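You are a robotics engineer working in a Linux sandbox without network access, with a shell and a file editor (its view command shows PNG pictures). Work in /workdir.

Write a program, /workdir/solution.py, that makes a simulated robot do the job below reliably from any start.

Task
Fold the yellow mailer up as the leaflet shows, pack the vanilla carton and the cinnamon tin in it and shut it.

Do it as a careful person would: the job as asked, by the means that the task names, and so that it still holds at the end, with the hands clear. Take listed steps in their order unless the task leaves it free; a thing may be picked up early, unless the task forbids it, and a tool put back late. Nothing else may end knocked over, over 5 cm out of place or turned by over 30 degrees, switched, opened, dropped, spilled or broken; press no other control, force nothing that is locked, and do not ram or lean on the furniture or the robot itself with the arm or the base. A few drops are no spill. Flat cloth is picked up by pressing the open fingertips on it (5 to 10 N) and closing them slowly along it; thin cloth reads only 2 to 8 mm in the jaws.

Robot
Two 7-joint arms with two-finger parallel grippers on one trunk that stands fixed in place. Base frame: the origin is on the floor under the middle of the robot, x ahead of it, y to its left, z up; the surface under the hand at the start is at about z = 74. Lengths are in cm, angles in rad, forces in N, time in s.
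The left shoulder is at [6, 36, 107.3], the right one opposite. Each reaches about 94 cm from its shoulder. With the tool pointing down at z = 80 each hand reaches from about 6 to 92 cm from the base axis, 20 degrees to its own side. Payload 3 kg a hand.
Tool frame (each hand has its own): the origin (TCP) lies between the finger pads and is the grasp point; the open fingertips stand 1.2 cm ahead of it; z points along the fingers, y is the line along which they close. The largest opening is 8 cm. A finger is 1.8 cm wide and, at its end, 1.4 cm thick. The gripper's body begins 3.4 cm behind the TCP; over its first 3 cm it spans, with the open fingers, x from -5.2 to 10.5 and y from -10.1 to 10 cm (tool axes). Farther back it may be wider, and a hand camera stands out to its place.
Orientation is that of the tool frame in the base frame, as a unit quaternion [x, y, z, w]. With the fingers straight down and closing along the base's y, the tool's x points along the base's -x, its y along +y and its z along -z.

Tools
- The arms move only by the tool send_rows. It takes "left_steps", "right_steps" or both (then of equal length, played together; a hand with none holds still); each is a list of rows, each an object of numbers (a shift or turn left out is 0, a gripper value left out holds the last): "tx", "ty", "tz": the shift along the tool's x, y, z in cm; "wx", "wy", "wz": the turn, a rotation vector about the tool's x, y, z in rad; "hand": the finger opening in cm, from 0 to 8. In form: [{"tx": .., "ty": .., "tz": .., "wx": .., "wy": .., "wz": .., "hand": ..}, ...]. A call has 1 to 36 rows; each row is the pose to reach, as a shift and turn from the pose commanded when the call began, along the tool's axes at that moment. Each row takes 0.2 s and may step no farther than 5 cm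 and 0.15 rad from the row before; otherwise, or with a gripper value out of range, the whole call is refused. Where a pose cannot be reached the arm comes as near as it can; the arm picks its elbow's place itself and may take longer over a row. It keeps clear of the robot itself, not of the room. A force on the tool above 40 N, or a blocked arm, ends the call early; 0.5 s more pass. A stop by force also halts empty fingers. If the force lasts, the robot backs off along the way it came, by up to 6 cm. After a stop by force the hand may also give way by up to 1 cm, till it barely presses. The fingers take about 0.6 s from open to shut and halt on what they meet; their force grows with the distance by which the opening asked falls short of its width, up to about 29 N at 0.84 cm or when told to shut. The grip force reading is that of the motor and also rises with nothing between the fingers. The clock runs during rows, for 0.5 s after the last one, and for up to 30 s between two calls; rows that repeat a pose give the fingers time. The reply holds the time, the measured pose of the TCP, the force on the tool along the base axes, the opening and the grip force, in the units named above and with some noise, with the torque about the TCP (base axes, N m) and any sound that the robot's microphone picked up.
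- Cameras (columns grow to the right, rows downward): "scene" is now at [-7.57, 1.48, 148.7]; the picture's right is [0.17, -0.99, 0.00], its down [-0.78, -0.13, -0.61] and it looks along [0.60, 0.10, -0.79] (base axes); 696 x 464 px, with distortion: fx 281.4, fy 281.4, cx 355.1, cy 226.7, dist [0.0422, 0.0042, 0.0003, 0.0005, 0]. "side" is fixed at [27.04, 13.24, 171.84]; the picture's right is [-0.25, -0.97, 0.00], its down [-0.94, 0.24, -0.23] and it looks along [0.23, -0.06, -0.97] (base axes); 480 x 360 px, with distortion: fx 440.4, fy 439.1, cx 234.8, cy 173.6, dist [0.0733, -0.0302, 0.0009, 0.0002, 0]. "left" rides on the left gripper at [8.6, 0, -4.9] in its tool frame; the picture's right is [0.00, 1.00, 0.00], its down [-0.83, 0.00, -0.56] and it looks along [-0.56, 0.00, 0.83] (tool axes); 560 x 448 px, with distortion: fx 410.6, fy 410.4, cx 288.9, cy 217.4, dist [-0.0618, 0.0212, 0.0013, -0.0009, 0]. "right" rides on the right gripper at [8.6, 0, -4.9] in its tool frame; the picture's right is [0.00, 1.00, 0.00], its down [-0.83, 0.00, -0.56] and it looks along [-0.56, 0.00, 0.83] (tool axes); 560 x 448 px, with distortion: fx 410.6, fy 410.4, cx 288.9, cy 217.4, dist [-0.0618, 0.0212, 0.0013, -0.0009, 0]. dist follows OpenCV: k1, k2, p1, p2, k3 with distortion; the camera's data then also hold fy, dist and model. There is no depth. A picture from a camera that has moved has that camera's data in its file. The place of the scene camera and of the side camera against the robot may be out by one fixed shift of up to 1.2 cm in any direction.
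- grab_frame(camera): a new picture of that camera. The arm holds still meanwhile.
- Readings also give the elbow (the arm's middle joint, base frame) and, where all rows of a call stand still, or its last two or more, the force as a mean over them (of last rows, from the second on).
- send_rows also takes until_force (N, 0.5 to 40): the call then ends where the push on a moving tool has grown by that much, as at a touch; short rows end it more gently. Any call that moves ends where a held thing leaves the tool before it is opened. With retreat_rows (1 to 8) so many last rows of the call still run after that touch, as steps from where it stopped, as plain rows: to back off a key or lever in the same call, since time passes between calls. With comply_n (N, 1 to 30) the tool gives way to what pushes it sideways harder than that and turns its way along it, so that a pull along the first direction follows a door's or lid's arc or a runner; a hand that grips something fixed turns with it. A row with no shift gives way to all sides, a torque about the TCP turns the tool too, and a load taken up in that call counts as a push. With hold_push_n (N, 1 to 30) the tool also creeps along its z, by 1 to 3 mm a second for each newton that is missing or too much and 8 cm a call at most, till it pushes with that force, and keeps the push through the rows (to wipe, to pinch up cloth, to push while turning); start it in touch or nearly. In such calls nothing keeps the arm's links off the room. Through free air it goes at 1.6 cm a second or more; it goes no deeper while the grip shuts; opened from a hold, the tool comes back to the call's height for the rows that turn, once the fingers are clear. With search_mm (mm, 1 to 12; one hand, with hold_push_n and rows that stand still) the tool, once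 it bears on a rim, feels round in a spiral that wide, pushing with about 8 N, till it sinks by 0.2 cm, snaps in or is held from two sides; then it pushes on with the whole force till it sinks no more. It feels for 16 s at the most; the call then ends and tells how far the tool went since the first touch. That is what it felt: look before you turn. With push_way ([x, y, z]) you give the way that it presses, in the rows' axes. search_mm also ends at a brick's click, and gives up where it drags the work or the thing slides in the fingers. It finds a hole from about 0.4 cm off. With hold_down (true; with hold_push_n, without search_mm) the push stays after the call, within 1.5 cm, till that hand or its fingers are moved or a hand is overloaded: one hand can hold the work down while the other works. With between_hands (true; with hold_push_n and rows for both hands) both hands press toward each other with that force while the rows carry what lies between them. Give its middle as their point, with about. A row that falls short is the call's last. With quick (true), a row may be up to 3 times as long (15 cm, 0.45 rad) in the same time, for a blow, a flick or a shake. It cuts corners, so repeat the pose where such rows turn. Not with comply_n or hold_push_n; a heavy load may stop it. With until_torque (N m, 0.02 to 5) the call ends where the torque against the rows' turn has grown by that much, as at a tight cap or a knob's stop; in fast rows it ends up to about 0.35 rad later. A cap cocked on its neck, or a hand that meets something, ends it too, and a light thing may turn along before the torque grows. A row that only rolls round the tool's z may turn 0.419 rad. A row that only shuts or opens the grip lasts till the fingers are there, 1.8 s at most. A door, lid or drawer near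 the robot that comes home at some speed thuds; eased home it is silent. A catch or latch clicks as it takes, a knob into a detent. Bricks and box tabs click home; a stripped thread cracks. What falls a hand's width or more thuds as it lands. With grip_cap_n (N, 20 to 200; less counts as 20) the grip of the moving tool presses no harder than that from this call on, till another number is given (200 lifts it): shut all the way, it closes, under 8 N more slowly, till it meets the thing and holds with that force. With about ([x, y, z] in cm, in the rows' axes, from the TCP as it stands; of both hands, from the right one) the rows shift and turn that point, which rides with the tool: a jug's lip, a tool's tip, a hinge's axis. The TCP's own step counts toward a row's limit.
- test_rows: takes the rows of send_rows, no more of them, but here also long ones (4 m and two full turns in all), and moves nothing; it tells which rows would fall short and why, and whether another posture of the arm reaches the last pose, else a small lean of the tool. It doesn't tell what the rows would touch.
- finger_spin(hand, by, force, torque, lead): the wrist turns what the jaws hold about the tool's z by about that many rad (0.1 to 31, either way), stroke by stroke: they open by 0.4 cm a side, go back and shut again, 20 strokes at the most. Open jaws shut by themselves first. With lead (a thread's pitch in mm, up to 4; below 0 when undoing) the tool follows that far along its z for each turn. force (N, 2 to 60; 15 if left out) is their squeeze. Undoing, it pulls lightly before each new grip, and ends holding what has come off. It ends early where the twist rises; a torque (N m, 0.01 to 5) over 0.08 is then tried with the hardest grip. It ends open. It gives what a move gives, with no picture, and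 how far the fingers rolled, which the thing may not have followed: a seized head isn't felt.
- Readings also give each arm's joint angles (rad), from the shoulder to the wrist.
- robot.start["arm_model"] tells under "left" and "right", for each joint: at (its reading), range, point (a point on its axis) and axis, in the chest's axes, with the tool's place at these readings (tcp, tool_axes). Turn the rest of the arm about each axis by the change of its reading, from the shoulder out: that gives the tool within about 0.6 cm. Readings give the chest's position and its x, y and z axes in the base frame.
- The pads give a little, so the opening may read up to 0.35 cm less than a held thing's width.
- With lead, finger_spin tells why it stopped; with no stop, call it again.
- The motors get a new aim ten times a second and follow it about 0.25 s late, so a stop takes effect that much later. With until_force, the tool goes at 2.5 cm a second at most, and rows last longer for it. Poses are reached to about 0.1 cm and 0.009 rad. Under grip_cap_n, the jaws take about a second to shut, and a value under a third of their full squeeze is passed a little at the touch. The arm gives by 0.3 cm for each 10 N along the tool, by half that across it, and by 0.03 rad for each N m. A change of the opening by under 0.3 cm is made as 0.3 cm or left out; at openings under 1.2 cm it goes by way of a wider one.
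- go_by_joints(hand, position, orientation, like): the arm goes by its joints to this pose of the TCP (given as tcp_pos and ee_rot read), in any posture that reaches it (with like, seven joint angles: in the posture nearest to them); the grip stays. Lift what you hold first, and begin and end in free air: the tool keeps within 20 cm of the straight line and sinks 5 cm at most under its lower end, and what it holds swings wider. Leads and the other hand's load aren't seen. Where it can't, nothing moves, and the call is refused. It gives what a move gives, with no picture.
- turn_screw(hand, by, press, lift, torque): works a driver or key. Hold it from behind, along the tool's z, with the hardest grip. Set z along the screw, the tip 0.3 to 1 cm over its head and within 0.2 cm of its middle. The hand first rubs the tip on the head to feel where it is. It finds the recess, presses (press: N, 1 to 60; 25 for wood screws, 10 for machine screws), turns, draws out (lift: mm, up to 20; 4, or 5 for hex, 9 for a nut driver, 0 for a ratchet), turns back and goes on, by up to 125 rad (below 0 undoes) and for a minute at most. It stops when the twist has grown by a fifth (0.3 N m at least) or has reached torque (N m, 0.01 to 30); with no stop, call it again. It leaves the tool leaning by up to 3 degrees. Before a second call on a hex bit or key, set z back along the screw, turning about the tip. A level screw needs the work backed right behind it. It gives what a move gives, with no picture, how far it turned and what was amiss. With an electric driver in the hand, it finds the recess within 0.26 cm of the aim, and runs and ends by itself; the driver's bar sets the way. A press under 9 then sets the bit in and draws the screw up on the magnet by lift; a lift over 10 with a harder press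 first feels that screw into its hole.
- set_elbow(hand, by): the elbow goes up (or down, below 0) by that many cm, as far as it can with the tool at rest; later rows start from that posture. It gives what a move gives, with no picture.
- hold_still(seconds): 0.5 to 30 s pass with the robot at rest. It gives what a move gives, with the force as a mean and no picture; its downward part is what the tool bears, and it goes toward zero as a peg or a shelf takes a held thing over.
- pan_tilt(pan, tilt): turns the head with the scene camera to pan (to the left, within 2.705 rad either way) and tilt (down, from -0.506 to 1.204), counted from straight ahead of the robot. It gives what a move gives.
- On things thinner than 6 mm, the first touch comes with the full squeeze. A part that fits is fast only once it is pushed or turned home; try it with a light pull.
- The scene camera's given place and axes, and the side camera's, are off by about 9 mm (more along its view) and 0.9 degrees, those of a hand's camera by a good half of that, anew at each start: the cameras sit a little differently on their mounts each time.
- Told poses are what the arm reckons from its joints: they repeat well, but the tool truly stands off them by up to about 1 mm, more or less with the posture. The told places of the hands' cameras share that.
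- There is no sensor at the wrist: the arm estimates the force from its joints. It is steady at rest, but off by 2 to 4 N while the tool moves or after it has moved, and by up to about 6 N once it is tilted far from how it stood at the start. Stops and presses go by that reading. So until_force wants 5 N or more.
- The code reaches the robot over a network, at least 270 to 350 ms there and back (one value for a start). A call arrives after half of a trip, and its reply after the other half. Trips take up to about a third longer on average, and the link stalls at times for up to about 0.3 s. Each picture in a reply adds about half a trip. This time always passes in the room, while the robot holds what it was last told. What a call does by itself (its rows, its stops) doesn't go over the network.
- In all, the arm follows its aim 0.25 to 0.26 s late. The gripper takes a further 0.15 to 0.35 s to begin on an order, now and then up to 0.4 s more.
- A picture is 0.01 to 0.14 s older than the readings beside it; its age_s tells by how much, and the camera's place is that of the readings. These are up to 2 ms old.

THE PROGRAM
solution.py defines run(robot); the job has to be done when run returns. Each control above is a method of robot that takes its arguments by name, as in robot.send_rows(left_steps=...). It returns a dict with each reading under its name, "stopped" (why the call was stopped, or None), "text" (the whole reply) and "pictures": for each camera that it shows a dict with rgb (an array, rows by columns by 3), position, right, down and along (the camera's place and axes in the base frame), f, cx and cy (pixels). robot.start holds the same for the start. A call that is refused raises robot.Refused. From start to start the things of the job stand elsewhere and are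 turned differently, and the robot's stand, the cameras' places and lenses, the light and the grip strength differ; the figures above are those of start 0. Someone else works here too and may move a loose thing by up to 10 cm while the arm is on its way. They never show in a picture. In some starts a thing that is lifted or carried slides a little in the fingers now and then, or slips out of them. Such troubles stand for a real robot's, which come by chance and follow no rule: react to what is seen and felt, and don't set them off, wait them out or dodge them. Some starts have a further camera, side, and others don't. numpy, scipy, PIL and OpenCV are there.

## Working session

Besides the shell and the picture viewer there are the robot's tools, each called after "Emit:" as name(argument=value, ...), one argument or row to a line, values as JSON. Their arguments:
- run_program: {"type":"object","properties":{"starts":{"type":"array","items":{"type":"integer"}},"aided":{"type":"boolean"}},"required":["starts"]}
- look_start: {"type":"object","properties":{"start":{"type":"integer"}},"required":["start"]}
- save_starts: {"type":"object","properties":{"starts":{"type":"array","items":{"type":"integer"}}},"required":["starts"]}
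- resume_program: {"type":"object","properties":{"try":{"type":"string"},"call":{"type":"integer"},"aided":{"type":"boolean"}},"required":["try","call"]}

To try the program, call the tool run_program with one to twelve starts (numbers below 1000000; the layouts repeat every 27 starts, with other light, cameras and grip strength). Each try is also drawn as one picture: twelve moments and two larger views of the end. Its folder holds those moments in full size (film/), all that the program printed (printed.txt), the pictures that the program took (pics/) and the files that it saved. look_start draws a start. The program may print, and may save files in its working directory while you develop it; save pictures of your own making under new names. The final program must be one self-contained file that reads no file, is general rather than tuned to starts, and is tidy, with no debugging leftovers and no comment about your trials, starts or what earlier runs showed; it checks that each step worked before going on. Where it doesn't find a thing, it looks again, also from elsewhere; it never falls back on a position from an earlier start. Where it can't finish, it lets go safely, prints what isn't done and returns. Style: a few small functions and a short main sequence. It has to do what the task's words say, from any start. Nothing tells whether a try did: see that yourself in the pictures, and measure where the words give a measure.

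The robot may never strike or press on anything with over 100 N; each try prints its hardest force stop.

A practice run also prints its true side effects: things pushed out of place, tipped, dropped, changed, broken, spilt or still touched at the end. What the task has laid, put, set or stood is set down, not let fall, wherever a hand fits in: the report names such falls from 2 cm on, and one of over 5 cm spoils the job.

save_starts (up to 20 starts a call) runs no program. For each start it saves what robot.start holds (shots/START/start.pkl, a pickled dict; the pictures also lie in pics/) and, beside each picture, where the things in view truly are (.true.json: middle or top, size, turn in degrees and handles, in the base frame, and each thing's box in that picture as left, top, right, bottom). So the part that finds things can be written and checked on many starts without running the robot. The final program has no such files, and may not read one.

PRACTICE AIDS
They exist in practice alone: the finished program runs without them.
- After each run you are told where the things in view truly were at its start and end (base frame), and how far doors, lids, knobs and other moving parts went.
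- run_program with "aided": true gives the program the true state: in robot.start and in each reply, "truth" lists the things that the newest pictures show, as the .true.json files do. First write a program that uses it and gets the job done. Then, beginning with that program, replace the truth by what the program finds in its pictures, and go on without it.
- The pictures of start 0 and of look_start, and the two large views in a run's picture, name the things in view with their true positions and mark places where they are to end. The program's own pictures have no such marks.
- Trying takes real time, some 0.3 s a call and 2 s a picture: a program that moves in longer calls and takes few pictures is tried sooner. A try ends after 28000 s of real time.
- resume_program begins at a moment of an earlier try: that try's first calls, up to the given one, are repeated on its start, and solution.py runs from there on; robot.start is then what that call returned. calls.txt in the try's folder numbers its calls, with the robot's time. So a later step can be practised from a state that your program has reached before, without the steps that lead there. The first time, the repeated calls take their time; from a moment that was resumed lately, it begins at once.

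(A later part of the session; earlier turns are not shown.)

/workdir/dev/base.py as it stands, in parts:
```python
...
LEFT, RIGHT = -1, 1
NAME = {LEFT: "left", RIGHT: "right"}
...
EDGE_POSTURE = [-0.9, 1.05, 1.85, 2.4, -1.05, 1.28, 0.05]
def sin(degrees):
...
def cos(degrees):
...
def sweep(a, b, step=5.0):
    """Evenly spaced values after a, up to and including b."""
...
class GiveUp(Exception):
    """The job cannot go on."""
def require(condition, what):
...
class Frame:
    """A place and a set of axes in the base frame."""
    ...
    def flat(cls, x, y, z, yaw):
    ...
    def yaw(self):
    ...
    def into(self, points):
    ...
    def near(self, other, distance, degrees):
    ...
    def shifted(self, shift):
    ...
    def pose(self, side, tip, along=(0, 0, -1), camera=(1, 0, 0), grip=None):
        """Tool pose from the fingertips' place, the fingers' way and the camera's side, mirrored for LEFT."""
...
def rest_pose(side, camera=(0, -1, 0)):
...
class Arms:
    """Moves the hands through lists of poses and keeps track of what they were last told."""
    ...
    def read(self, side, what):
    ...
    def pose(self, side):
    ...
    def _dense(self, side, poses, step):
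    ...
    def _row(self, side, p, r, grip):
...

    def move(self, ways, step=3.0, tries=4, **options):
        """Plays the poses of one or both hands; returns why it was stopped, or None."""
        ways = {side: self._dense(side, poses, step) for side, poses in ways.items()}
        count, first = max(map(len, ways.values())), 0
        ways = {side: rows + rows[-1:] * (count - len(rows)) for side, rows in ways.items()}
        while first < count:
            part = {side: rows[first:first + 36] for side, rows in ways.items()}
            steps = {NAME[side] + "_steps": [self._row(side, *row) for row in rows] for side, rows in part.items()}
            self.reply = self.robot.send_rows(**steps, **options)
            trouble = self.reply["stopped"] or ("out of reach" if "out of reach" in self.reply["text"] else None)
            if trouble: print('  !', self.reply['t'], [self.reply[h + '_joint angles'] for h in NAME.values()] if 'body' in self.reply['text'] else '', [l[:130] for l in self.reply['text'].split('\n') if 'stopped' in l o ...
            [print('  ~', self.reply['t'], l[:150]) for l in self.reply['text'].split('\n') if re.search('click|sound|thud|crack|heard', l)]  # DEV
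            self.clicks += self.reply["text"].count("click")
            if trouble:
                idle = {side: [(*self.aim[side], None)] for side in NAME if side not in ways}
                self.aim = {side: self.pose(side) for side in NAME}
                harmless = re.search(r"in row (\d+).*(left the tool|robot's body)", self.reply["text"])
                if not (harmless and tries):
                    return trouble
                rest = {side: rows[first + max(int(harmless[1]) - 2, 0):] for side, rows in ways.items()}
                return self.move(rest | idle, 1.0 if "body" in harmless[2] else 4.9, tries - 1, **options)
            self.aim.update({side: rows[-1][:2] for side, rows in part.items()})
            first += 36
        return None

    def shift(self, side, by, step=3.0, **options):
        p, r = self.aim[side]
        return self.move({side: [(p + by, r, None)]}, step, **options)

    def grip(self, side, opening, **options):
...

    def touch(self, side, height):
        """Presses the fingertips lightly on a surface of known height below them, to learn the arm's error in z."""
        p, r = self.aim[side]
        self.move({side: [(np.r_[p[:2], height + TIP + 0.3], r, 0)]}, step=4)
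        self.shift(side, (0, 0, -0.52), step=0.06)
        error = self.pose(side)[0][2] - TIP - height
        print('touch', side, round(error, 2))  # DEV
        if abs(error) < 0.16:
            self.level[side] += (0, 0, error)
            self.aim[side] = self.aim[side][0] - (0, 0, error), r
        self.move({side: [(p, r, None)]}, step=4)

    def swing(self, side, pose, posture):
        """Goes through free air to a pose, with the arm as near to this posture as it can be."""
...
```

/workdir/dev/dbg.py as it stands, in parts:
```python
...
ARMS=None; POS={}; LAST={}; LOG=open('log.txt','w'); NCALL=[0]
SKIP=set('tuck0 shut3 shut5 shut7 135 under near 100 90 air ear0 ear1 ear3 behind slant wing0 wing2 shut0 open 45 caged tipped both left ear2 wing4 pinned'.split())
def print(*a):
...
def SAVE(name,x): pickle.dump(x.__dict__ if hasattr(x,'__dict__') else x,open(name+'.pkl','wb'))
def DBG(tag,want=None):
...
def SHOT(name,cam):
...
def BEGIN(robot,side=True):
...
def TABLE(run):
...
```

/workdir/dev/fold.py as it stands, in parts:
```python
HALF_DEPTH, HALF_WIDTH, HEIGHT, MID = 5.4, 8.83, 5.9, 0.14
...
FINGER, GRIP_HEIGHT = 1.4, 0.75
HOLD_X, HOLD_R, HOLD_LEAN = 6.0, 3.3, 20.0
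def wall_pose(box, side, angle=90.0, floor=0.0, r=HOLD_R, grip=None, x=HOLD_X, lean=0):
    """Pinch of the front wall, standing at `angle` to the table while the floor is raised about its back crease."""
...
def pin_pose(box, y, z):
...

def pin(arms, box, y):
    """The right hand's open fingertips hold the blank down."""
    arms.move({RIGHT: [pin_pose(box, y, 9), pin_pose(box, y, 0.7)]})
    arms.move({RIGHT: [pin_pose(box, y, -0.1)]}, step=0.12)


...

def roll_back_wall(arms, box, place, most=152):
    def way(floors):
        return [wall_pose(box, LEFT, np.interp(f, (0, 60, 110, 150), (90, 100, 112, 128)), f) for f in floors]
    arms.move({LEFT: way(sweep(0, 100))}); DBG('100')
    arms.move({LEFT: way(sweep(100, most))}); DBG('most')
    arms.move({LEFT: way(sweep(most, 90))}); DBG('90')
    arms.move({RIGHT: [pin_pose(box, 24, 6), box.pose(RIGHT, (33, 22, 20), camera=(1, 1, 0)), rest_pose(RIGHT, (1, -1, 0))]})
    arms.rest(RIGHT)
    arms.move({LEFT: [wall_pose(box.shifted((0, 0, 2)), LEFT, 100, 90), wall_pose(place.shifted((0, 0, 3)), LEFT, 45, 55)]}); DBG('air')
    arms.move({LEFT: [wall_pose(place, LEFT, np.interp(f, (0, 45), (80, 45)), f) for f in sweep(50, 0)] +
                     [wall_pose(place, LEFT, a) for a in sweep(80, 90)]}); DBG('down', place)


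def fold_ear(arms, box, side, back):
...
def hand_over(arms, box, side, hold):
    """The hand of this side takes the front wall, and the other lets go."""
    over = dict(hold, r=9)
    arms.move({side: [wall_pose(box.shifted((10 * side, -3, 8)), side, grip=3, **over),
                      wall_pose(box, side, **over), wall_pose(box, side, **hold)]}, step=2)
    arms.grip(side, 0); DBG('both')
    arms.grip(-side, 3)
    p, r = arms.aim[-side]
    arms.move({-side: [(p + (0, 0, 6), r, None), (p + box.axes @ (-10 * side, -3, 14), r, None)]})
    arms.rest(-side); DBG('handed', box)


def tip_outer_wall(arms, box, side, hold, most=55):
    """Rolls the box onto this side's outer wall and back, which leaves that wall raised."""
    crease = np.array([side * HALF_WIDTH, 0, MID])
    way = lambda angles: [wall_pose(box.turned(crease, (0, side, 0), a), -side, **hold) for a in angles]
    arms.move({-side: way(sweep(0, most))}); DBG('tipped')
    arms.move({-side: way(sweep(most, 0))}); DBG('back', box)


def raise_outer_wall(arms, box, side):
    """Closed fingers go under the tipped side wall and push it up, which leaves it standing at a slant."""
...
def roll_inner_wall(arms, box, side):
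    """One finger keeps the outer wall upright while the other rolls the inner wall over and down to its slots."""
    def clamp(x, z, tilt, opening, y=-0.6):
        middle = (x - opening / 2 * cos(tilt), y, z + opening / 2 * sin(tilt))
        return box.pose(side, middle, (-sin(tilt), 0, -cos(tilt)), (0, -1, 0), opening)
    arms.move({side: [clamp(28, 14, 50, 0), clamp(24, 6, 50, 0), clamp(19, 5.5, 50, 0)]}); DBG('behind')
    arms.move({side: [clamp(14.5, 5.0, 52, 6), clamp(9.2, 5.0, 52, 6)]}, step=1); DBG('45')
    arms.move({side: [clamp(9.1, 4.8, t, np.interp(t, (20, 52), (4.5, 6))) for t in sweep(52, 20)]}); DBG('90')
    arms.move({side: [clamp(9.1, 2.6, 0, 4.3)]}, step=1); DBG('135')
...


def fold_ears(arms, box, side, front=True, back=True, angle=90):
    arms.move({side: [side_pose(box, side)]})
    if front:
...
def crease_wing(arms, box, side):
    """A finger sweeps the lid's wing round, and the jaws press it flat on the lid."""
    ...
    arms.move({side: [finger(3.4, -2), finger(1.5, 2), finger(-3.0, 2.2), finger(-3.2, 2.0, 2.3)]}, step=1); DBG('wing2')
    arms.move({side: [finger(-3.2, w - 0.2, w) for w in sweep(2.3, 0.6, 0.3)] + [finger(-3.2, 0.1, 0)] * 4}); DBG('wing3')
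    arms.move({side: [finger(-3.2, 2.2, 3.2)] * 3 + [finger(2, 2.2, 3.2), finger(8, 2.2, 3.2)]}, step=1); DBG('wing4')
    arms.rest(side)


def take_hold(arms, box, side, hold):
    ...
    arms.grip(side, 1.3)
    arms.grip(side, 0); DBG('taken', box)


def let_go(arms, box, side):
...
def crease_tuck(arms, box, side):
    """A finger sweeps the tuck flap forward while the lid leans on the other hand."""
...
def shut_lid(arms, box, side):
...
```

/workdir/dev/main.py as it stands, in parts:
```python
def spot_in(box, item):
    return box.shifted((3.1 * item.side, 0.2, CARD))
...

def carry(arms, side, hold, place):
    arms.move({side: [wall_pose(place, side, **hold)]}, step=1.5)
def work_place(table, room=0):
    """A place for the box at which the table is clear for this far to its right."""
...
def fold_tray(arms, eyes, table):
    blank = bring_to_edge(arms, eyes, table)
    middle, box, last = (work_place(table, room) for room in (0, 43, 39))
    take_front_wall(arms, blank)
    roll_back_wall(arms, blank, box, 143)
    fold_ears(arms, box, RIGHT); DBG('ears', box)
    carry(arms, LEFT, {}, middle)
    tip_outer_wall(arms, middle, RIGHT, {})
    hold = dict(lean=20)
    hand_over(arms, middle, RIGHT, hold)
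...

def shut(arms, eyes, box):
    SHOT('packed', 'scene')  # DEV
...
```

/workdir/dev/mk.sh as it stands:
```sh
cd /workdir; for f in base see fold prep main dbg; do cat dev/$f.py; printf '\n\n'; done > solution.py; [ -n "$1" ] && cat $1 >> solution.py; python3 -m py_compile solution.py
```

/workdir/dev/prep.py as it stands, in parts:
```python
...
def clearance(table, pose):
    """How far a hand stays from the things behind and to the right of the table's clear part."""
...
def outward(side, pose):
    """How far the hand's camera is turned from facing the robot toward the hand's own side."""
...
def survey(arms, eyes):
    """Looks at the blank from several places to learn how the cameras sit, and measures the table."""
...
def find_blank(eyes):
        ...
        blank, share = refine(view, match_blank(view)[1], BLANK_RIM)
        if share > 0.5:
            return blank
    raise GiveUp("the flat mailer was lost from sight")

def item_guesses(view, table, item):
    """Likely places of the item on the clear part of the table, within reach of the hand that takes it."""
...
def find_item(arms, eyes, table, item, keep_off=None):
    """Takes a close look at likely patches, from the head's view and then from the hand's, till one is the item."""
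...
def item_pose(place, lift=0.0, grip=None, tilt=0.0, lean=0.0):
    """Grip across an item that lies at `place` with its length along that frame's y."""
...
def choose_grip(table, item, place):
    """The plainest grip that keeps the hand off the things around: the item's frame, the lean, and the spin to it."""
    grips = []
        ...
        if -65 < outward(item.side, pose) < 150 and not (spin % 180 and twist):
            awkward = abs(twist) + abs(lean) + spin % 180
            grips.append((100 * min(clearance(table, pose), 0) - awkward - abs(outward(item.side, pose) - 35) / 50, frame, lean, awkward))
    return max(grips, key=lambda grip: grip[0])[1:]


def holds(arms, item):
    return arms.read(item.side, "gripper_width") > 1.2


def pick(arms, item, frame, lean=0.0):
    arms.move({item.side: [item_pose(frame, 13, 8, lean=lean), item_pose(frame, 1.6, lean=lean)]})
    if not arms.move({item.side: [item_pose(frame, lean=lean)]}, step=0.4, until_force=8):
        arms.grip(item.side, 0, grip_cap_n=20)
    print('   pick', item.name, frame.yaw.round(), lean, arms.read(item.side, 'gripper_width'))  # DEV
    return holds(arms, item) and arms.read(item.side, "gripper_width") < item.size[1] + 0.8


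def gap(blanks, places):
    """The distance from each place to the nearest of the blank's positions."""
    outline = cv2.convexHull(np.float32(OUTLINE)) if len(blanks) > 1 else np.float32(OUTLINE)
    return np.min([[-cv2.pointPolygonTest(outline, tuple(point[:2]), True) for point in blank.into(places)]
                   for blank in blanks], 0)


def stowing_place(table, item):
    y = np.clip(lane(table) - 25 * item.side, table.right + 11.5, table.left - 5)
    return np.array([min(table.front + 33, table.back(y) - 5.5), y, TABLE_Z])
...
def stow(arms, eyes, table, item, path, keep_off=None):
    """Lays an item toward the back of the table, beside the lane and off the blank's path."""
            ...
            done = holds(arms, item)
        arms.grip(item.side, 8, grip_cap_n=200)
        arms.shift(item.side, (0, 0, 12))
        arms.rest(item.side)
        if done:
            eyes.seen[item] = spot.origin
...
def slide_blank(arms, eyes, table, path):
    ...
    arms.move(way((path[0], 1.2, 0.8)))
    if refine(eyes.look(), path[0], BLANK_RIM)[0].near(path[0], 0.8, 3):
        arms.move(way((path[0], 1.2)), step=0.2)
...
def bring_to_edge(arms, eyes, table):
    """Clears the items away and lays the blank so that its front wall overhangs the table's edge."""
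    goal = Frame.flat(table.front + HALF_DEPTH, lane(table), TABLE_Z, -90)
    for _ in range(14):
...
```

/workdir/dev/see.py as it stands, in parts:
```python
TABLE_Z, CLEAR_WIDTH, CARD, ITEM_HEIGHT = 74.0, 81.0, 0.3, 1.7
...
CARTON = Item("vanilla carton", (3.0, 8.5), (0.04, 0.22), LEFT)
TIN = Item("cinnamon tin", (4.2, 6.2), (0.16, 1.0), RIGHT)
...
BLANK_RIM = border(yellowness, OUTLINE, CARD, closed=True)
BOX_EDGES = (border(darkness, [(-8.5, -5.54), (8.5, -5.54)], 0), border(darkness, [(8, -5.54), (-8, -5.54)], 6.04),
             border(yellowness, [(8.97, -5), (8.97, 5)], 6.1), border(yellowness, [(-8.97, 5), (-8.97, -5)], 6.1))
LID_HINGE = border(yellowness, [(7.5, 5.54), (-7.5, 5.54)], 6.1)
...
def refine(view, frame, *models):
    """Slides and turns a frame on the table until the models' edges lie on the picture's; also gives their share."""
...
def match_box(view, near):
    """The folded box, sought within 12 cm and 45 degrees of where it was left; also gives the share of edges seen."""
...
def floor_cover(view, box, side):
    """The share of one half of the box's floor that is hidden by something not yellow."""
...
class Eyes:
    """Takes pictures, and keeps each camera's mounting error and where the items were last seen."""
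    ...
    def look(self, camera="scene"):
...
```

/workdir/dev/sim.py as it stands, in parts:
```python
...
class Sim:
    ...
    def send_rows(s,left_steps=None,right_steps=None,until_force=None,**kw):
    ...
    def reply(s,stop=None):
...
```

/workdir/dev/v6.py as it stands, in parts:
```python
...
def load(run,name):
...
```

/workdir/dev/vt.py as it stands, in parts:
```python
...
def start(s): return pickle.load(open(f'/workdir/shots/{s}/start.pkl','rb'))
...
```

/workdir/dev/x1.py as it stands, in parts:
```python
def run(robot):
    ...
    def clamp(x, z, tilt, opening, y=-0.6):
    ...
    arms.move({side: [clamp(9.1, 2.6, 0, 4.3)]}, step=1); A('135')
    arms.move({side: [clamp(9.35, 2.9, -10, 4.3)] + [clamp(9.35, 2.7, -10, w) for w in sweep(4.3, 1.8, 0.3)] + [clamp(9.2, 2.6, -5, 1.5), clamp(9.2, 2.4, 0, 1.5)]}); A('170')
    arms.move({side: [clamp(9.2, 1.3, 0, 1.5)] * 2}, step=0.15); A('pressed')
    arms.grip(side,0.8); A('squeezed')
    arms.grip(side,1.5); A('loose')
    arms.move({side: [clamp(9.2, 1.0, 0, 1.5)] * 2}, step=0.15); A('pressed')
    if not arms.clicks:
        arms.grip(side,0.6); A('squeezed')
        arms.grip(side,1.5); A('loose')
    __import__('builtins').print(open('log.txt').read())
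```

```bash
cd /workdir; cat > /tmp/ed.py <<'E'
def sub(f,a,b,n=1):
    s=open(f).read(); assert s.count(a)>=1,(f,a); open(f,'w').write(s.replace(a,b) if n==0 else s.replace(a,b,n))
def between(f,a,b,new):
    s=open(f).read(); i=s.index(a); j=s.index(b,i) if b else len(s); open(f,'w').write(s[:i]+new+s[j:])
B,S,F,P,M=('dev/%s.py'%n for n in ('base','see','fold','prep','main'))
E
cp /tmp/ed.py dev/ed.py; python3 - <<'E'
exec(open('dev/ed.py').read())
between(B,'    def move(self','    def shift(','''    def _send(self, ways, options):
        steps = {NAME[side] + "_steps": [self._row(side, *row) for row in rows] for side, rows in ways.items()}
        self.reply = self.robot.send_rows(**steps, **options)
        self.clicks += self.reply["text"].count("click")
        if self.reply["stopped"] or "out of reach" in self.reply["text"]: print('  !', self.reply['t'], [self.reply[h + '_joint angles'] for h in NAME.values()] if 'body' in self.reply['text'] else '', [l[:150] for l in self.reply['text'].split('\\n') if 'stopped' in l or 'reach' in l])  # DEV
        [print('  ~', self.reply['t'], l[:150]) for l in self.reply['text'].split('\\n') if re.search('click|sound|thud|crack|heard', l)]  # DEV
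        if self.reply["stopped"] or "out of reach" in self.reply["text"]:
            self.aim = {side: self.pose(side) for side in NAME}
        else:
            self.aim.update({side: rows[-1][:2] for side, rows in ways.items()})
        return re.search(r"stopped in row (\\d+)(.*)", self.reply["text"])

    def move(self, ways, step=3.0, patience=4, **options):
        """Plays the poses of one or both hands, going on after a chance stop; tells whether until_force ended them."""
        ways = {side: self._dense(side, poses, step) for side, poses in ways.items()}
        count = max(map(len, ways.values()))
        ways = {side: rows + rows[-1:] * (count - len(rows)) for side, rows in ways.items()}
        for first in range(0, count, 36):
            idle = {side: [(*self.aim[side], None)] for side in NAME if side not in ways}
            stop = self._send({side: rows[first:first + 36] for side, rows in ways.items()}, options)
            if stop and "as was asked" in stop[2]:
                return True
            if stop:
                harmless = "left the tool" in stop[2]
                patience -= 1 if harmless else 3
                require(patience >= 0, "a hand is blocked")
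                rest = {side: rows[first + max(int(stop[1]) - 2, 0):] for side, rows in ways.items()}
                return self.move(rest | idle, 4.9 if harmless else 1.0, patience, **options)
        return False

''')
between(B,'    def touch(','    def touch(','''    def pinches(self, side):
        """Whether the jaws are shut on one layer of card."""
        return 0.15 < self.read(side, "gripper_width") < 0.42

''')
# ---- fold
between(F,'def pin(arms','def roll_back_wall','''def pin(arms, box, y, depth):
    """The right hand's open fingertips hold the blank down, the harder the deeper they are sent."""
    arms.move({RIGHT: [pin_pose(box, y, 9), pin_pose(box, y, 0.7)]})
    arms.move({RIGHT: [pin_pose(box, y, CARD - depth)]}, step=0.12)


def take_front_wall(arms, eyes, box):
    """The lower finger lifts the front wall, which overhangs the table, until the jaws can shut on it."""
    pitch = 60
    along, across = np.array([0, cos(pitch), -sin(pitch)]), np.array([0, sin(pitch), cos(pitch)])

    def lifting(angle, depth, gap, opening):
        rim = np.array([HOLD_X, -HALF_DEPTH - HEIGHT * cos(angle), MID + HEIGHT * sin(angle)])
        return box.pose(LEFT, rim + depth * along + (opening / 2 - gap) * across, along, (1, 0, 0), opening)
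    above = wall_pose(box.shifted((0, 0, 20)), LEFT)
    arms.swing(LEFT, above, EDGE_POSTURE)
    arms.move({RIGHT: [rest_pose(RIGHT, (1, 0, 0)), pin_pose(box, -2, 16)], LEFT: [lifting(0, -10, 0.7, 8)]})
    pin(arms, box, -2, 0.75); DBG('pinned', box)
    if still_there(eyes, box):
        arms.move({LEFT: [lifting(0, 0, 0.7, 8), lifting(0, 2.8, 0.5, 8)]}, step=1.5); DBG('under')
        arms.move({LEFT: [lifting(a, 2.3, np.interp(a, (0, 40), (-0.1, 0.1)), 8 - a / 10) for a in sweep(0, pitch, 4)]}); DBG('near', box)
        arms.move({LEFT: [lifting(pitch, HEIGHT - HOLD_R, 0.1, 2), wall_pose(box, LEFT, pitch, grip=0)]})
        arms.grip(LEFT, 0); DBG('shut', box)
    if arms.pinches(LEFT):
        arms.move({RIGHT: [pin_pose(box, -2, 9)]})
        pin(arms, box, 24, 0.4)
        arms.move({LEFT: [wall_pose(box, LEFT, a) for a in sweep(pitch, 90)]}); DBG('up', box)
        return True
    arms.grip(LEFT, 8)
    arms.move({LEFT: [lifting(pitch, -5, 4, 8), above]}, step=1.5)
    arms.move({RIGHT: [pin_pose(box, -2, 16), rest_pose(RIGHT, (1, 0, 0))]})
    arms.rest(LEFT, RIGHT)
    return False


''')
sub(F,'''[wall_pose(place, LEFT, a) for a in sweep(80, 90)]}); DBG('down', place)
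''','''[wall_pose(place, LEFT, a) for a in sweep(80, 90)]}); DBG('down', place)
    require(arms.pinches(LEFT), "the mailer slipped while its back wall was folded")
''')
sub(F,'''    arms.grip(side, 0); DBG('both')
''','''    arms.grip(side, 0); DBG('both')
    require(arms.pinches(side), "the front wall could not be handed over")
''')
sub(F,'''    arms.move({-side: way(sweep(most, 0))}); DBG('back', box)
''','''    arms.move({-side: way(sweep(most, 0))}); DBG('back', box)
    require(arms.pinches(-side), "the mailer slipped while it was tipped")
''')
between(F,'''    arms.move({side: [clamp(9.35, 2.9, -10, 4.3)]''','def fold_ears','''    arms.move({side: [clamp(9.35, 2.9, -10, 4.3)] + [clamp(9.35, 2.7, -10, w) for w in sweep(4.3, 1.8, 0.3)] +
                     [clamp(9.2, 2.6, -5, 1.5), clamp(9.2, 2.4, 0, 1.5)]}); DBG('170')
    arms.move({side: [clamp(9.2, 1.05, 0, 1.5)] * 2}, step=0.15); DBG('pressed')
    for squeeze in (0.8, 0.6, 0.4, 0.8, 0):
        if arms.clicks < clicks + 2:
            arms.grip(side, squeeze); DBG('squeezed')
            arms.grip(side, 1.5); DBG('loose')
    arms.grip(side, 3)
    arms.move({side: [clamp(10, 9, 0, 3), clamp(20, 16, 0, 3)]})
    arms.rest(side); DBG('out', box)
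    require(arms.clicks >= clicks + 2, f"the tabs of the {NAME[side]} wall did not click into their slots")


''')
sub(F,'''    """One finger keeps the outer wall upright while the other rolls the inner wall over and down to its slots."""
''','''    """One finger keeps the outer wall upright while the other rolls the inner wall over and down.

    The palm then presses on the wall's top, and the jaws nudge its two tabs along the floor until they click home."""
    clicks = arms.clicks

''')
sub(F,"""DBG('wing3')
""","""DBG('wing3')
    folded = 0.5 < arms.read(side, "gripper_width") < 1.1
""")
sub(F,"""DBG('wing4')
    arms.rest(side)
""","""DBG('wing4')
    arms.rest(side)
    require(folded, f"the lid's {NAME[side]} wing was not folded")
""")
sub(F,"""    arms.grip(side, 0); DBG('taken', box)
""","""    arms.grip(side, 0); DBG('taken', box)
    require(arms.pinches(side), "the front wall could not be gripped")
""")
# ---- prep
sub(P,'''def item_guesses(''','''def still_there(eyes, blank):
    """Whether what the hands leave visible of the blank still lies in this place."""
    frame, share = refine(eyes.look(), blank, BLANK_RIM)
    print('   still', frame.into(blank.origin)[:2].round(2), round(frame.yaw - blank.yaw, 1), round(share, 2))  # DEV
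    return share > 0.15 and frame.near(blank, 0.6, 2)


def item_guesses(''')
sub(P,"    if refine(eyes.look(), path[0], BLANK_RIM)[0].near(path[0], 0.8, 3):","    if still_there(eyes, path[0]):")
sub(P,"        if share > 0.5:\n            return blank","        print('   blank share', round(share, 2))  # DEV\n        if share > 0.4:\n            return blank")
sub(P,"goal = Frame.flat(table.front + HALF_DEPTH, lane","goal = Frame.flat(max(table.front + HALF_DEPTH, 36), lane")
sub(P,'''def holds(arms, item):
    return arms.read(item.side, "gripper_width") > 1.2
''','''def holds(arms, item):
    return item.size[0] - 0.5 < arms.read(item.side, "gripper_width") < item.size[1] + 0.8
''')
between(P,'def pick(','def gap(','''def pick(arms, item, frame, lean=0.0):
    """Grips the item lightly; tells whether it is in the jaws."""
    arms.move({item.side: [item_pose(frame, 13, 8, lean=lean), item_pose(frame, 1.6, lean=lean)]})
    if arms.move({item.side: [item_pose(frame, lean=lean)]}, step=0.4, until_force=8):
        return False
    arms.grip(item.side, 0, grip_cap_n=20)
    print('   pick', item.name, frame.yaw.round(), lean, arms.read(item.side, 'gripper_width'))  # DEV
    return holds(arms, item)


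def release(arms, item):
    arms.grip(item.side, 8, grip_cap_n=200)
    arms.shift(item.side, (0, 0, 12))
    arms.rest(item.side)


''')
sub(P,'''        arms.grip(item.side, 8, grip_cap_n=200)
        arms.shift(item.side, (0, 0, 12))
        arms.rest(item.side)
        if done:''','''        release(arms, item)
        if done:''')
between(M,'def spot_in','def carry','''def find_box(eyes, near):
    for _ in range(3):
        view = eyes.look()
        box, share = match_box(view, near)
        print('   box', box.into(near.origin)[:2].round(2), round(box.yaw - near.yaw, 1), 'share %.2f cover %.2f %.2f' % (share, floor_cover(view, box, -1), floor_cover(view, box, 1))); DBG('found', box)  # DEV
        if share > 0.55:
            return box
    raise GiveUp("the folded mailer was lost from sight")


def lies_in(eyes, box, item):
    return floor_cover(eyes.look(), box, item.side) > 0.15


def draw_away(arms, box, item, place):
    """The closed fingertips draw an item out sideways, till the hand has room to grip it beside the box."""
    x, y, _ = box.into(place.origin)
    poses = [item_pose(box.shifted((across, y + 0.5, ITEM_HEIGHT - GRIP_HEIGHT)), lift, 0, 10 * item.side)
             for across, lift in ((26 * item.side, 12), (x, 6), (x, 0.5), (x, -0.2), (25.5 * item.side, -0.2))]
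    arms.move({item.side: poses[:3]})
    arms.move({item.side: poses[3:4]}, step=0.1)
    arms.move({item.side: poses[4:]}, step=1)
    release(arms, item)


def put_in(arms, box, item, frame):
    """Carries the held item low to the box and over its side wall, and sets it down inside, or else where it was."""
    side, tilt = item.side, -6 * item.side
    spot, beside = box.shifted((3.1 * side, 0.2, CARD)), box.shifted((24 * side, 0.2, 0))
    way = [item_pose(frame, 2), item_pose(Frame(frame.origin, box.axes), 2), item_pose(beside, 2),
           item_pose(beside, 7), item_pose(spot, 6.7)]
    arms.move({side: way})
    if holds(arms, item):
        arms.move({side: [item_pose(spot, 3, tilt=tilt), item_pose(spot, 0.45, tilt=tilt)]}, step=0.5, until_force=10); DBG('lowered')
    if holds(arms, item) and arms.pose(side)[0][2] < item_pose(spot, 1.3)[0][2]:
        arms.grip(side, arms.read(side, "gripper_width") + 1, grip_cap_n=200)
        arms.move({side: [item_pose(spot, 3, tilt=tilt), item_pose(spot, 8), item_pose(beside, 14)]})
        arms.rest(side); DBG('packed')
        return
    arms.move({side: way[::-1] if holds(arms, item) else [item_pose(spot, 8), item_pose(beside, 8)]})
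    if holds(arms, item):
        arms.move({side: [item_pose(frame, 0.05)]}, step=0.4, until_force=8)
    release(arms, item)


def pack(arms, eyes, table, box, item):
    """Looks, grips and puts the item in until it is seen on the box's floor; returns where the box stands."""
    for _ in range(7):
        box = find_box(eyes, box)
        if lies_in(eyes, box, item):
            return box
        place = find_item(arms, eyes, table, item, box)
        frame, lean, plain = choose_grip(table, item, place)
        x, y, _ = box.into(place.origin)
        if np.hypot(max(abs(x) - 12.7, 0), max(abs(y) - 6, 0)) < 11:
            draw_away(arms, box, item, place)
        elif not plain:
            stow(arms, eyes, table, item, [box], box)
        elif pick(arms, item, frame):
            put_in(arms, box, item, frame)
        else:
            release(arms, item)
    raise GiveUp(f"the {item.name} could not be packed")


''')
sub(P,'''    """The plainest grip that keeps the hand off the things around: the item's frame, the lean, and the spin to it."""''','''    """The best grip that keeps the hand off the things around: its frame, its lean, and whether it suits packing."""''')
sub(P,'''            awkward = abs(twist) + abs(lean) + spin % 180
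            grips.append((100 * min(clearance(table, pose), 0) - awkward - abs(outward(item.side, pose) - 35) / 50, frame, lean, awkward))
    return max(grips, key=lambda grip: grip[0])[1:]''','''            cost = abs(twist) + abs(lean) + spin % 180 + abs(outward(item.side, pose) - 35) / 50
            grips.append((cost - 100 * min(clearance(table, pose), 0), frame, lean, not (lean or spin % 180)))
    return min(grips, key=lambda grip: grip[0])[1:]''')
sub(M,'''    blank = bring_to_edge(arms, eyes, table)
    middle, box, last = (work_place(table, room) for room in (0, 43, 39))
    take_front_wall(arms, blank)
''','''    middle, box, last = (work_place(table, room) for room in (0, 43, 39))
    for _ in range(3):
        blank = bring_to_edge(arms, eyes, table)
        if take_front_wall(arms, eyes, blank):
            break
    require(arms.pinches(LEFT), "the front wall could not be lifted")
''')
between(M,'def shut(',None,'''def shut(arms, eyes, box, place):
    """Creases the lid's wings and tuck flap while the other hand holds the box in its place, and shuts the lid."""
    SHOT('packed', 'scene')  # DEV
    for side, hold in ((RIGHT, dict(x=5.5, lean=20, r=3)), (LEFT, dict(x=4, lean=-12, r=3))):
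        take_hold(arms, box, side, hold)
        carry(arms, side, hold, place)
        crease_wing(arms, place, -side)
        if side == RIGHT:
            crease_tuck(arms, place, LEFT)
        let_go(arms, place, side); SHOT('wing%d' % side, 'scene')
        box = find_box(eyes, place)
    shut_lid(arms, box, LEFT)
    arms.rest(LEFT, RIGHT); DBG('end'); SHOT('end', 'scene')
    view = eyes.look()
    print('   lid', round(refine(view, match_box(view, box)[0], *BOX_EDGES, LID_HINGE)[1], 2))  # DEV
    require(refine(view, match_box(view, box)[0], *BOX_EDGES, LID_HINGE)[1] > 0.75, "the lid is not seen to be shut")


def stand_clear(arms):
    """Opens both hands and lifts them off the work."""
    for side in NAME:
        arms.grip(side, 8, grip_cap_n=200)
        p, r = arms.aim[side]
        if p[2] < TABLE_Z + 21:
            arms.move({side: [(p - 6 * r[:, 2], r, None), (p - 6 * r[:, 2] + (0, 0, 12), r, None)]}, 1.0, until_force=15)


def run(robot):
    arms, eyes = Arms(robot), Eyes(robot)
    global ARMS, CAMS; ARMS = arms; CAMS = list(robot.start['pictures'])  # DEV
    left_to_do = ["fold the mailer", "pack the vanilla carton", "pack the cinnamon tin", "shut the mailer"]
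    try:
        arms.rest(LEFT, RIGHT)
        table = survey(arms, eyes); SAVE('table', table); SAVE('errors', eyes.errors); SAVE('level', arms.level)
        box = place = fold_tray(arms, eyes, table)
        left_to_do.pop(0)
        for item in (CARTON, TIN):
            box = pack(arms, eyes, table, box, item)
            left_to_do.pop(0)
        shut(arms, eyes, box, place)
        print("Done: the mailer is folded, packed and shut.")
    except (GiveUp, robot.Refused) as reason:
        print(f"Not done: {', '.join(left_to_do)} ({reason}).")
        stand_clear(arms)
''')
sub('dev/dbg.py',"SKIP=set('tuck0 shut3 shut5 shut7 135 under near 100 90 air ear0 ear1 ear3 behind slant wing0 wing2 shut0 open 45 caged tipped both left ear2 wing4 pinned'","SKIP=set('tuck0 tuck3 shut2 shut3 shut5 shut7 135 under 100 90 air ear0 ear1 ear3 behind slant wing0 wing2 shut0 open 45 caged tipped both left ear2 wing4 wide around off wings ear'")
E
grep -n "as was asked\|stopped in row" -m2 runs/052_start54/log.txt | cut -c1-200
cat > dev/x2.py <<'E'
def run(robot):
    arms,eyes=BEGIN(robot); R='052_start55'; table=TABLE(R); eyes.errors=pickle.load(open(f'/workdir/runs/{R}/errors.pkl','rb'))
    middle, box, last = (work_place(table, room) for room in (0, 43, 39)); side=RIGHT
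    arms.level={LEFT:np.array([0,0,.08]),RIGHT:np.array([0,0,-.04])}
    hold=dict(angle=85, x=7.4, r=1.4, lean=8)
    arms.aim={LEFT:wall_pose(box.shifted((0,0,-.4)),LEFT,angle=93.3,x=7.4,r=1.4,lean=8)[:2],RIGHT:box.pose(side,(19,-.6,5.5),(-sin(50),0,-cos(50)),(0,-1,0))[:2]}
    try:
        roll_inner_wall(arms, box, RIGHT)
        arms.move({LEFT: [wall_pose(box, LEFT, **dict(hold, angle=90))]}, step=0.2)
        carry(arms, LEFT, dict(hold, angle=90), middle)
        hold = dict(lean=20, x=5.5)
        hand_over(arms, middle, RIGHT, hold)
        fold_ears(arms, middle, LEFT, back=False)
        tip_outer_wall(arms, middle, LEFT, hold)
        raise_outer_wall(arms, middle, LEFT)
        roll_inner_wall(arms, middle, LEFT)
        carry(arms, RIGHT, hold, last)
        let_go(arms, last, RIGHT); DBG('tray', last); box=last
        for item in (CARTON, TIN): box = pack(arms, eyes, table, box, item)
        shut(arms, eyes, box, last)
    except GiveUp as r: print('Not done',r); stand_clear(arms)
E
sh dev/mk.sh dev/x2.py
```

```text
16:  ! 155.2  ["stopped in row 4 (left hand): the force on the tool changed by as much as was asked; the commanded pose now lies on the row's line"]
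47:  ! 405.0  ['stopped in row 3 (right hand): the force on the tool passed its limit at 58 N (the readings are from after the stop); the commande']
```

Emit:
resume_program(
  try="052_start55",
  call=167,
  aided=true,
)

```text
start 55: the program ran to its end; ended at 431 s after 37 calls; force stops 0; side effects: none; picture: runs/054_start55/film.png
truly, at the start (base frame, cm): yellow mailer middle [51.3, -7.3, 74.1], turned -63.0 degrees; vanilla carton middle [53.4, 16.3, 74.8], turned -77.0 degrees; yellow mailer inside top [51.7, -7.2, 74.3], turned -63.0 degrees; cinnamon tin middle [65.2, -36.1, 74.8], turned -43.0 degrees; yellow mailer right inner wall middle [59.6, -23.7, 74.1], turned to 0.0 degrees (shut 90.0, open 0.0); yellow mailer right wall top middle [58.1, -20.8, 74.1], turned to 0.0 degrees (shut 90.0, open 0.0); yellow mailer left lid wing middle [61.7, 8.9, 74.1], turned to 0.0 degrees (shut 90.0, open 0.0); yellow mailer right outer wall middle [56.7, -17.9, 74.1], turned to -0.0 degrees (shut 90.0, open 0.0); yellow mailer right front ear middle [48.9, -20.7, 74.1], turned to -0.0 degrees (shut 90.0, open 0.0); yellow mailer tuck flap middle [73.1, 3.6, 74.1], turned to -0.0 degrees (shut 90.0, open 0.0); yellow mailer lid middle [66.1, 0.1, 74.1], turned to -0.0 degrees (shut 90.0, open 0.0); yellow mailer left back ear middle [53.8, 6.1, 74.1], turned to 0.0 degrees (shut 90.0, open 0.0); yellow mailer right back ear middle [63.6, -13.3, 74.1], turned to 0.0 degrees (shut 90.0, open 0.0); yellow mailer back wall middle [58.8, -3.6, 74.1], turned to -0.0 degrees (shut 90.0, open 0.0); yellow mailer right lid wing middle [70.6, -8.7, 74.1], turned to 0.0 degrees (shut 90.0, open 0.0); yellow mailer left outer wall middle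 [46.0, 3.2, 74.1], turned to -0.0 degrees (shut 90.0, open 0.0)
truly, at the end (base frame, cm): yellow mailer middle [50.4, -2.0, 74.1], turned -90.0 degrees; vanilla carton middle [66.8, 21.6, 74.8], turned -1.0 degrees; yellow mailer inside top [50.8, -2.0, 74.3], turned -90.0 degrees; cinnamon tin middle [66.7, -25.5, 74.8], turned -1.0 degrees; yellow mailer left lid wing middle [57.2, 7.9, 85.3], turned to 0.7 degrees (shut 90.0, open 0.0); yellow mailer tuck flap middle [58.0, -2.0, 93.0], turned to -0.0 degrees (shut 90.0, open 0.0); yellow mailer lid middle [57.1, -2.0, 85.2], turned to 1.1 degrees (shut 90.0, open 0.0); yellow mailer left front ear middle [44.6, 8.9, 76.9], turned to -1.4 degrees (shut 90.0, open 0.0); yellow mailer left back ear middle [53.9, 6.9, 77.2], turned to 80.8 degrees (shut 90.0, open 0.0); yellow mailer front wall middle [44.6, -1.9, 77.0], turned to 82.3 degrees (shut 90.0, open 0.0); yellow mailer left outer wall middle [50.5, 9.8, 74.2], turned to 0.7 degrees (shut 90.0, open 0.0); yellow mailer left wall top middle [50.5, 13.1, 74.2], turned to -0.0 degrees (shut 90.0, open 0.0); yellow mailer back wall middle [56.2, -2.0, 77.1], turned to 82.6 degrees (shut 90.0, open 0.0); yellow mailer right wall top middle [50.3, -10.5, 80.1], turned to 77.8 degrees (shut 90.0, open 0.0); yellow mailer left inner wall middle [50.5, 16.4, 74.3], turned to 0.0 degrees (shut 90.0, open 0.0); yellow mailer right lid wing middle [57.0, -11.8, 85.3], turned to 1.3 degrees (shut 90.0, open 0.0)
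truly, parts that move: yellow mailer right inner wall turns from 90 (shut) to 0 (open) degrees: 0 at the start, 0 to 109.6 on the way, 101.4 at the end; yellow mailer right wall top turns from 90 (shut) to 0 (open) degrees: 0 at the start, 0 to 98.6 on the way, 77.8 at the end; yellow mailer left lid wing turns from 90 (shut) to 0 (open) degrees: 0 at the start, 0 to 0.7 on the way, 0.7 at the end; yellow mailer right outer wall turns from 90 (shut) to 0 (open) degrees: -0 at the start, -0 to 90.4 on the way, 89.6 at the end; yellow mailer right front ear turns from 90 (shut) to 0 (open) degrees: -0 at the start, -0 to 90 on the way, 89.7 at the end; yellow mailer tuck flap turns from 90 (shut) to 0 (open) degrees: -0 at the start, -0 to -0 on the way, -0 at the end; yellow mailer lid turns from 90 (shut) to 0 (open) degrees: -0 at the start, -0 to 1.1 on the way, 1.1 at the end; yellow mailer left back ear turns from 90 (shut) to 0 (open) degrees: 0 at the start, 0 to 81.4 on the way, 80.8 at the end
Not done the tabs of the right wall did not click into their slots
```

```bash
cd /workdir; cat > dev/lg.sh <<'E'
sed -E 's/; the commanded.*//; s/stopped in //; s/\(the readings.*//; s/ [0-9.]+ -?[0-9.]+ 7[0-9.]+ y-?[0-9]+ t0//' | cut -c1-${1:-130}
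E
sh dev/lg.sh < runs/054_start55/log.txt
```

```text
  ! 375.3  ['row 13 (right hand): the held thing left the tool
377 170 bw=84.0 fw=90.2 lbe=81 rbe=90 rfe=90 riw=108 row=90 rwt=70 L -1,3,12 0.29 R 1,-1,0 1.54 
380 pressed  L 0,2,9 0.29 R -4,-4,19 1.54 
382 squeezed rwt=69 L -1,2,10 0.29 R -4,-3,18 1.02 
385 loose  L -1,2,12 0.29 R 1,0,0 1.54 
388 squeezed rwt=70 L -1,2,12 0.29 R 0,-1,3 0.93 
390 loose rwt=70 L -1,2,12 0.29 R 2,0,1 1.54 
397 squeezed rwt=71 L -1,2,12 0.29 R 1,0,2 0.93 
399 loose rwt=70 L -1,2,12 0.29 R 2,0,1 1.54 
401 squeezed rwt=70 L -1,2,12 0.29 R 1,-2,3 0.93 
404 loose riw=105 rwt=74 L -1,2,12 0.29 R 1,0,0 1.54 
406 squeezed rwt=77 L -1,2,13 0.29 R 1,-1,0 0.93 
408 loose riw=101 rwt=78 L -1,2,12 0.29 R 1,-1,0 1.54 
417 out err -0.10 0.30 yaw 0.0  L -1,2,12 0.29 R 1,0,0 3.02 
Not done the tabs of the right wall did not click into their slots
```

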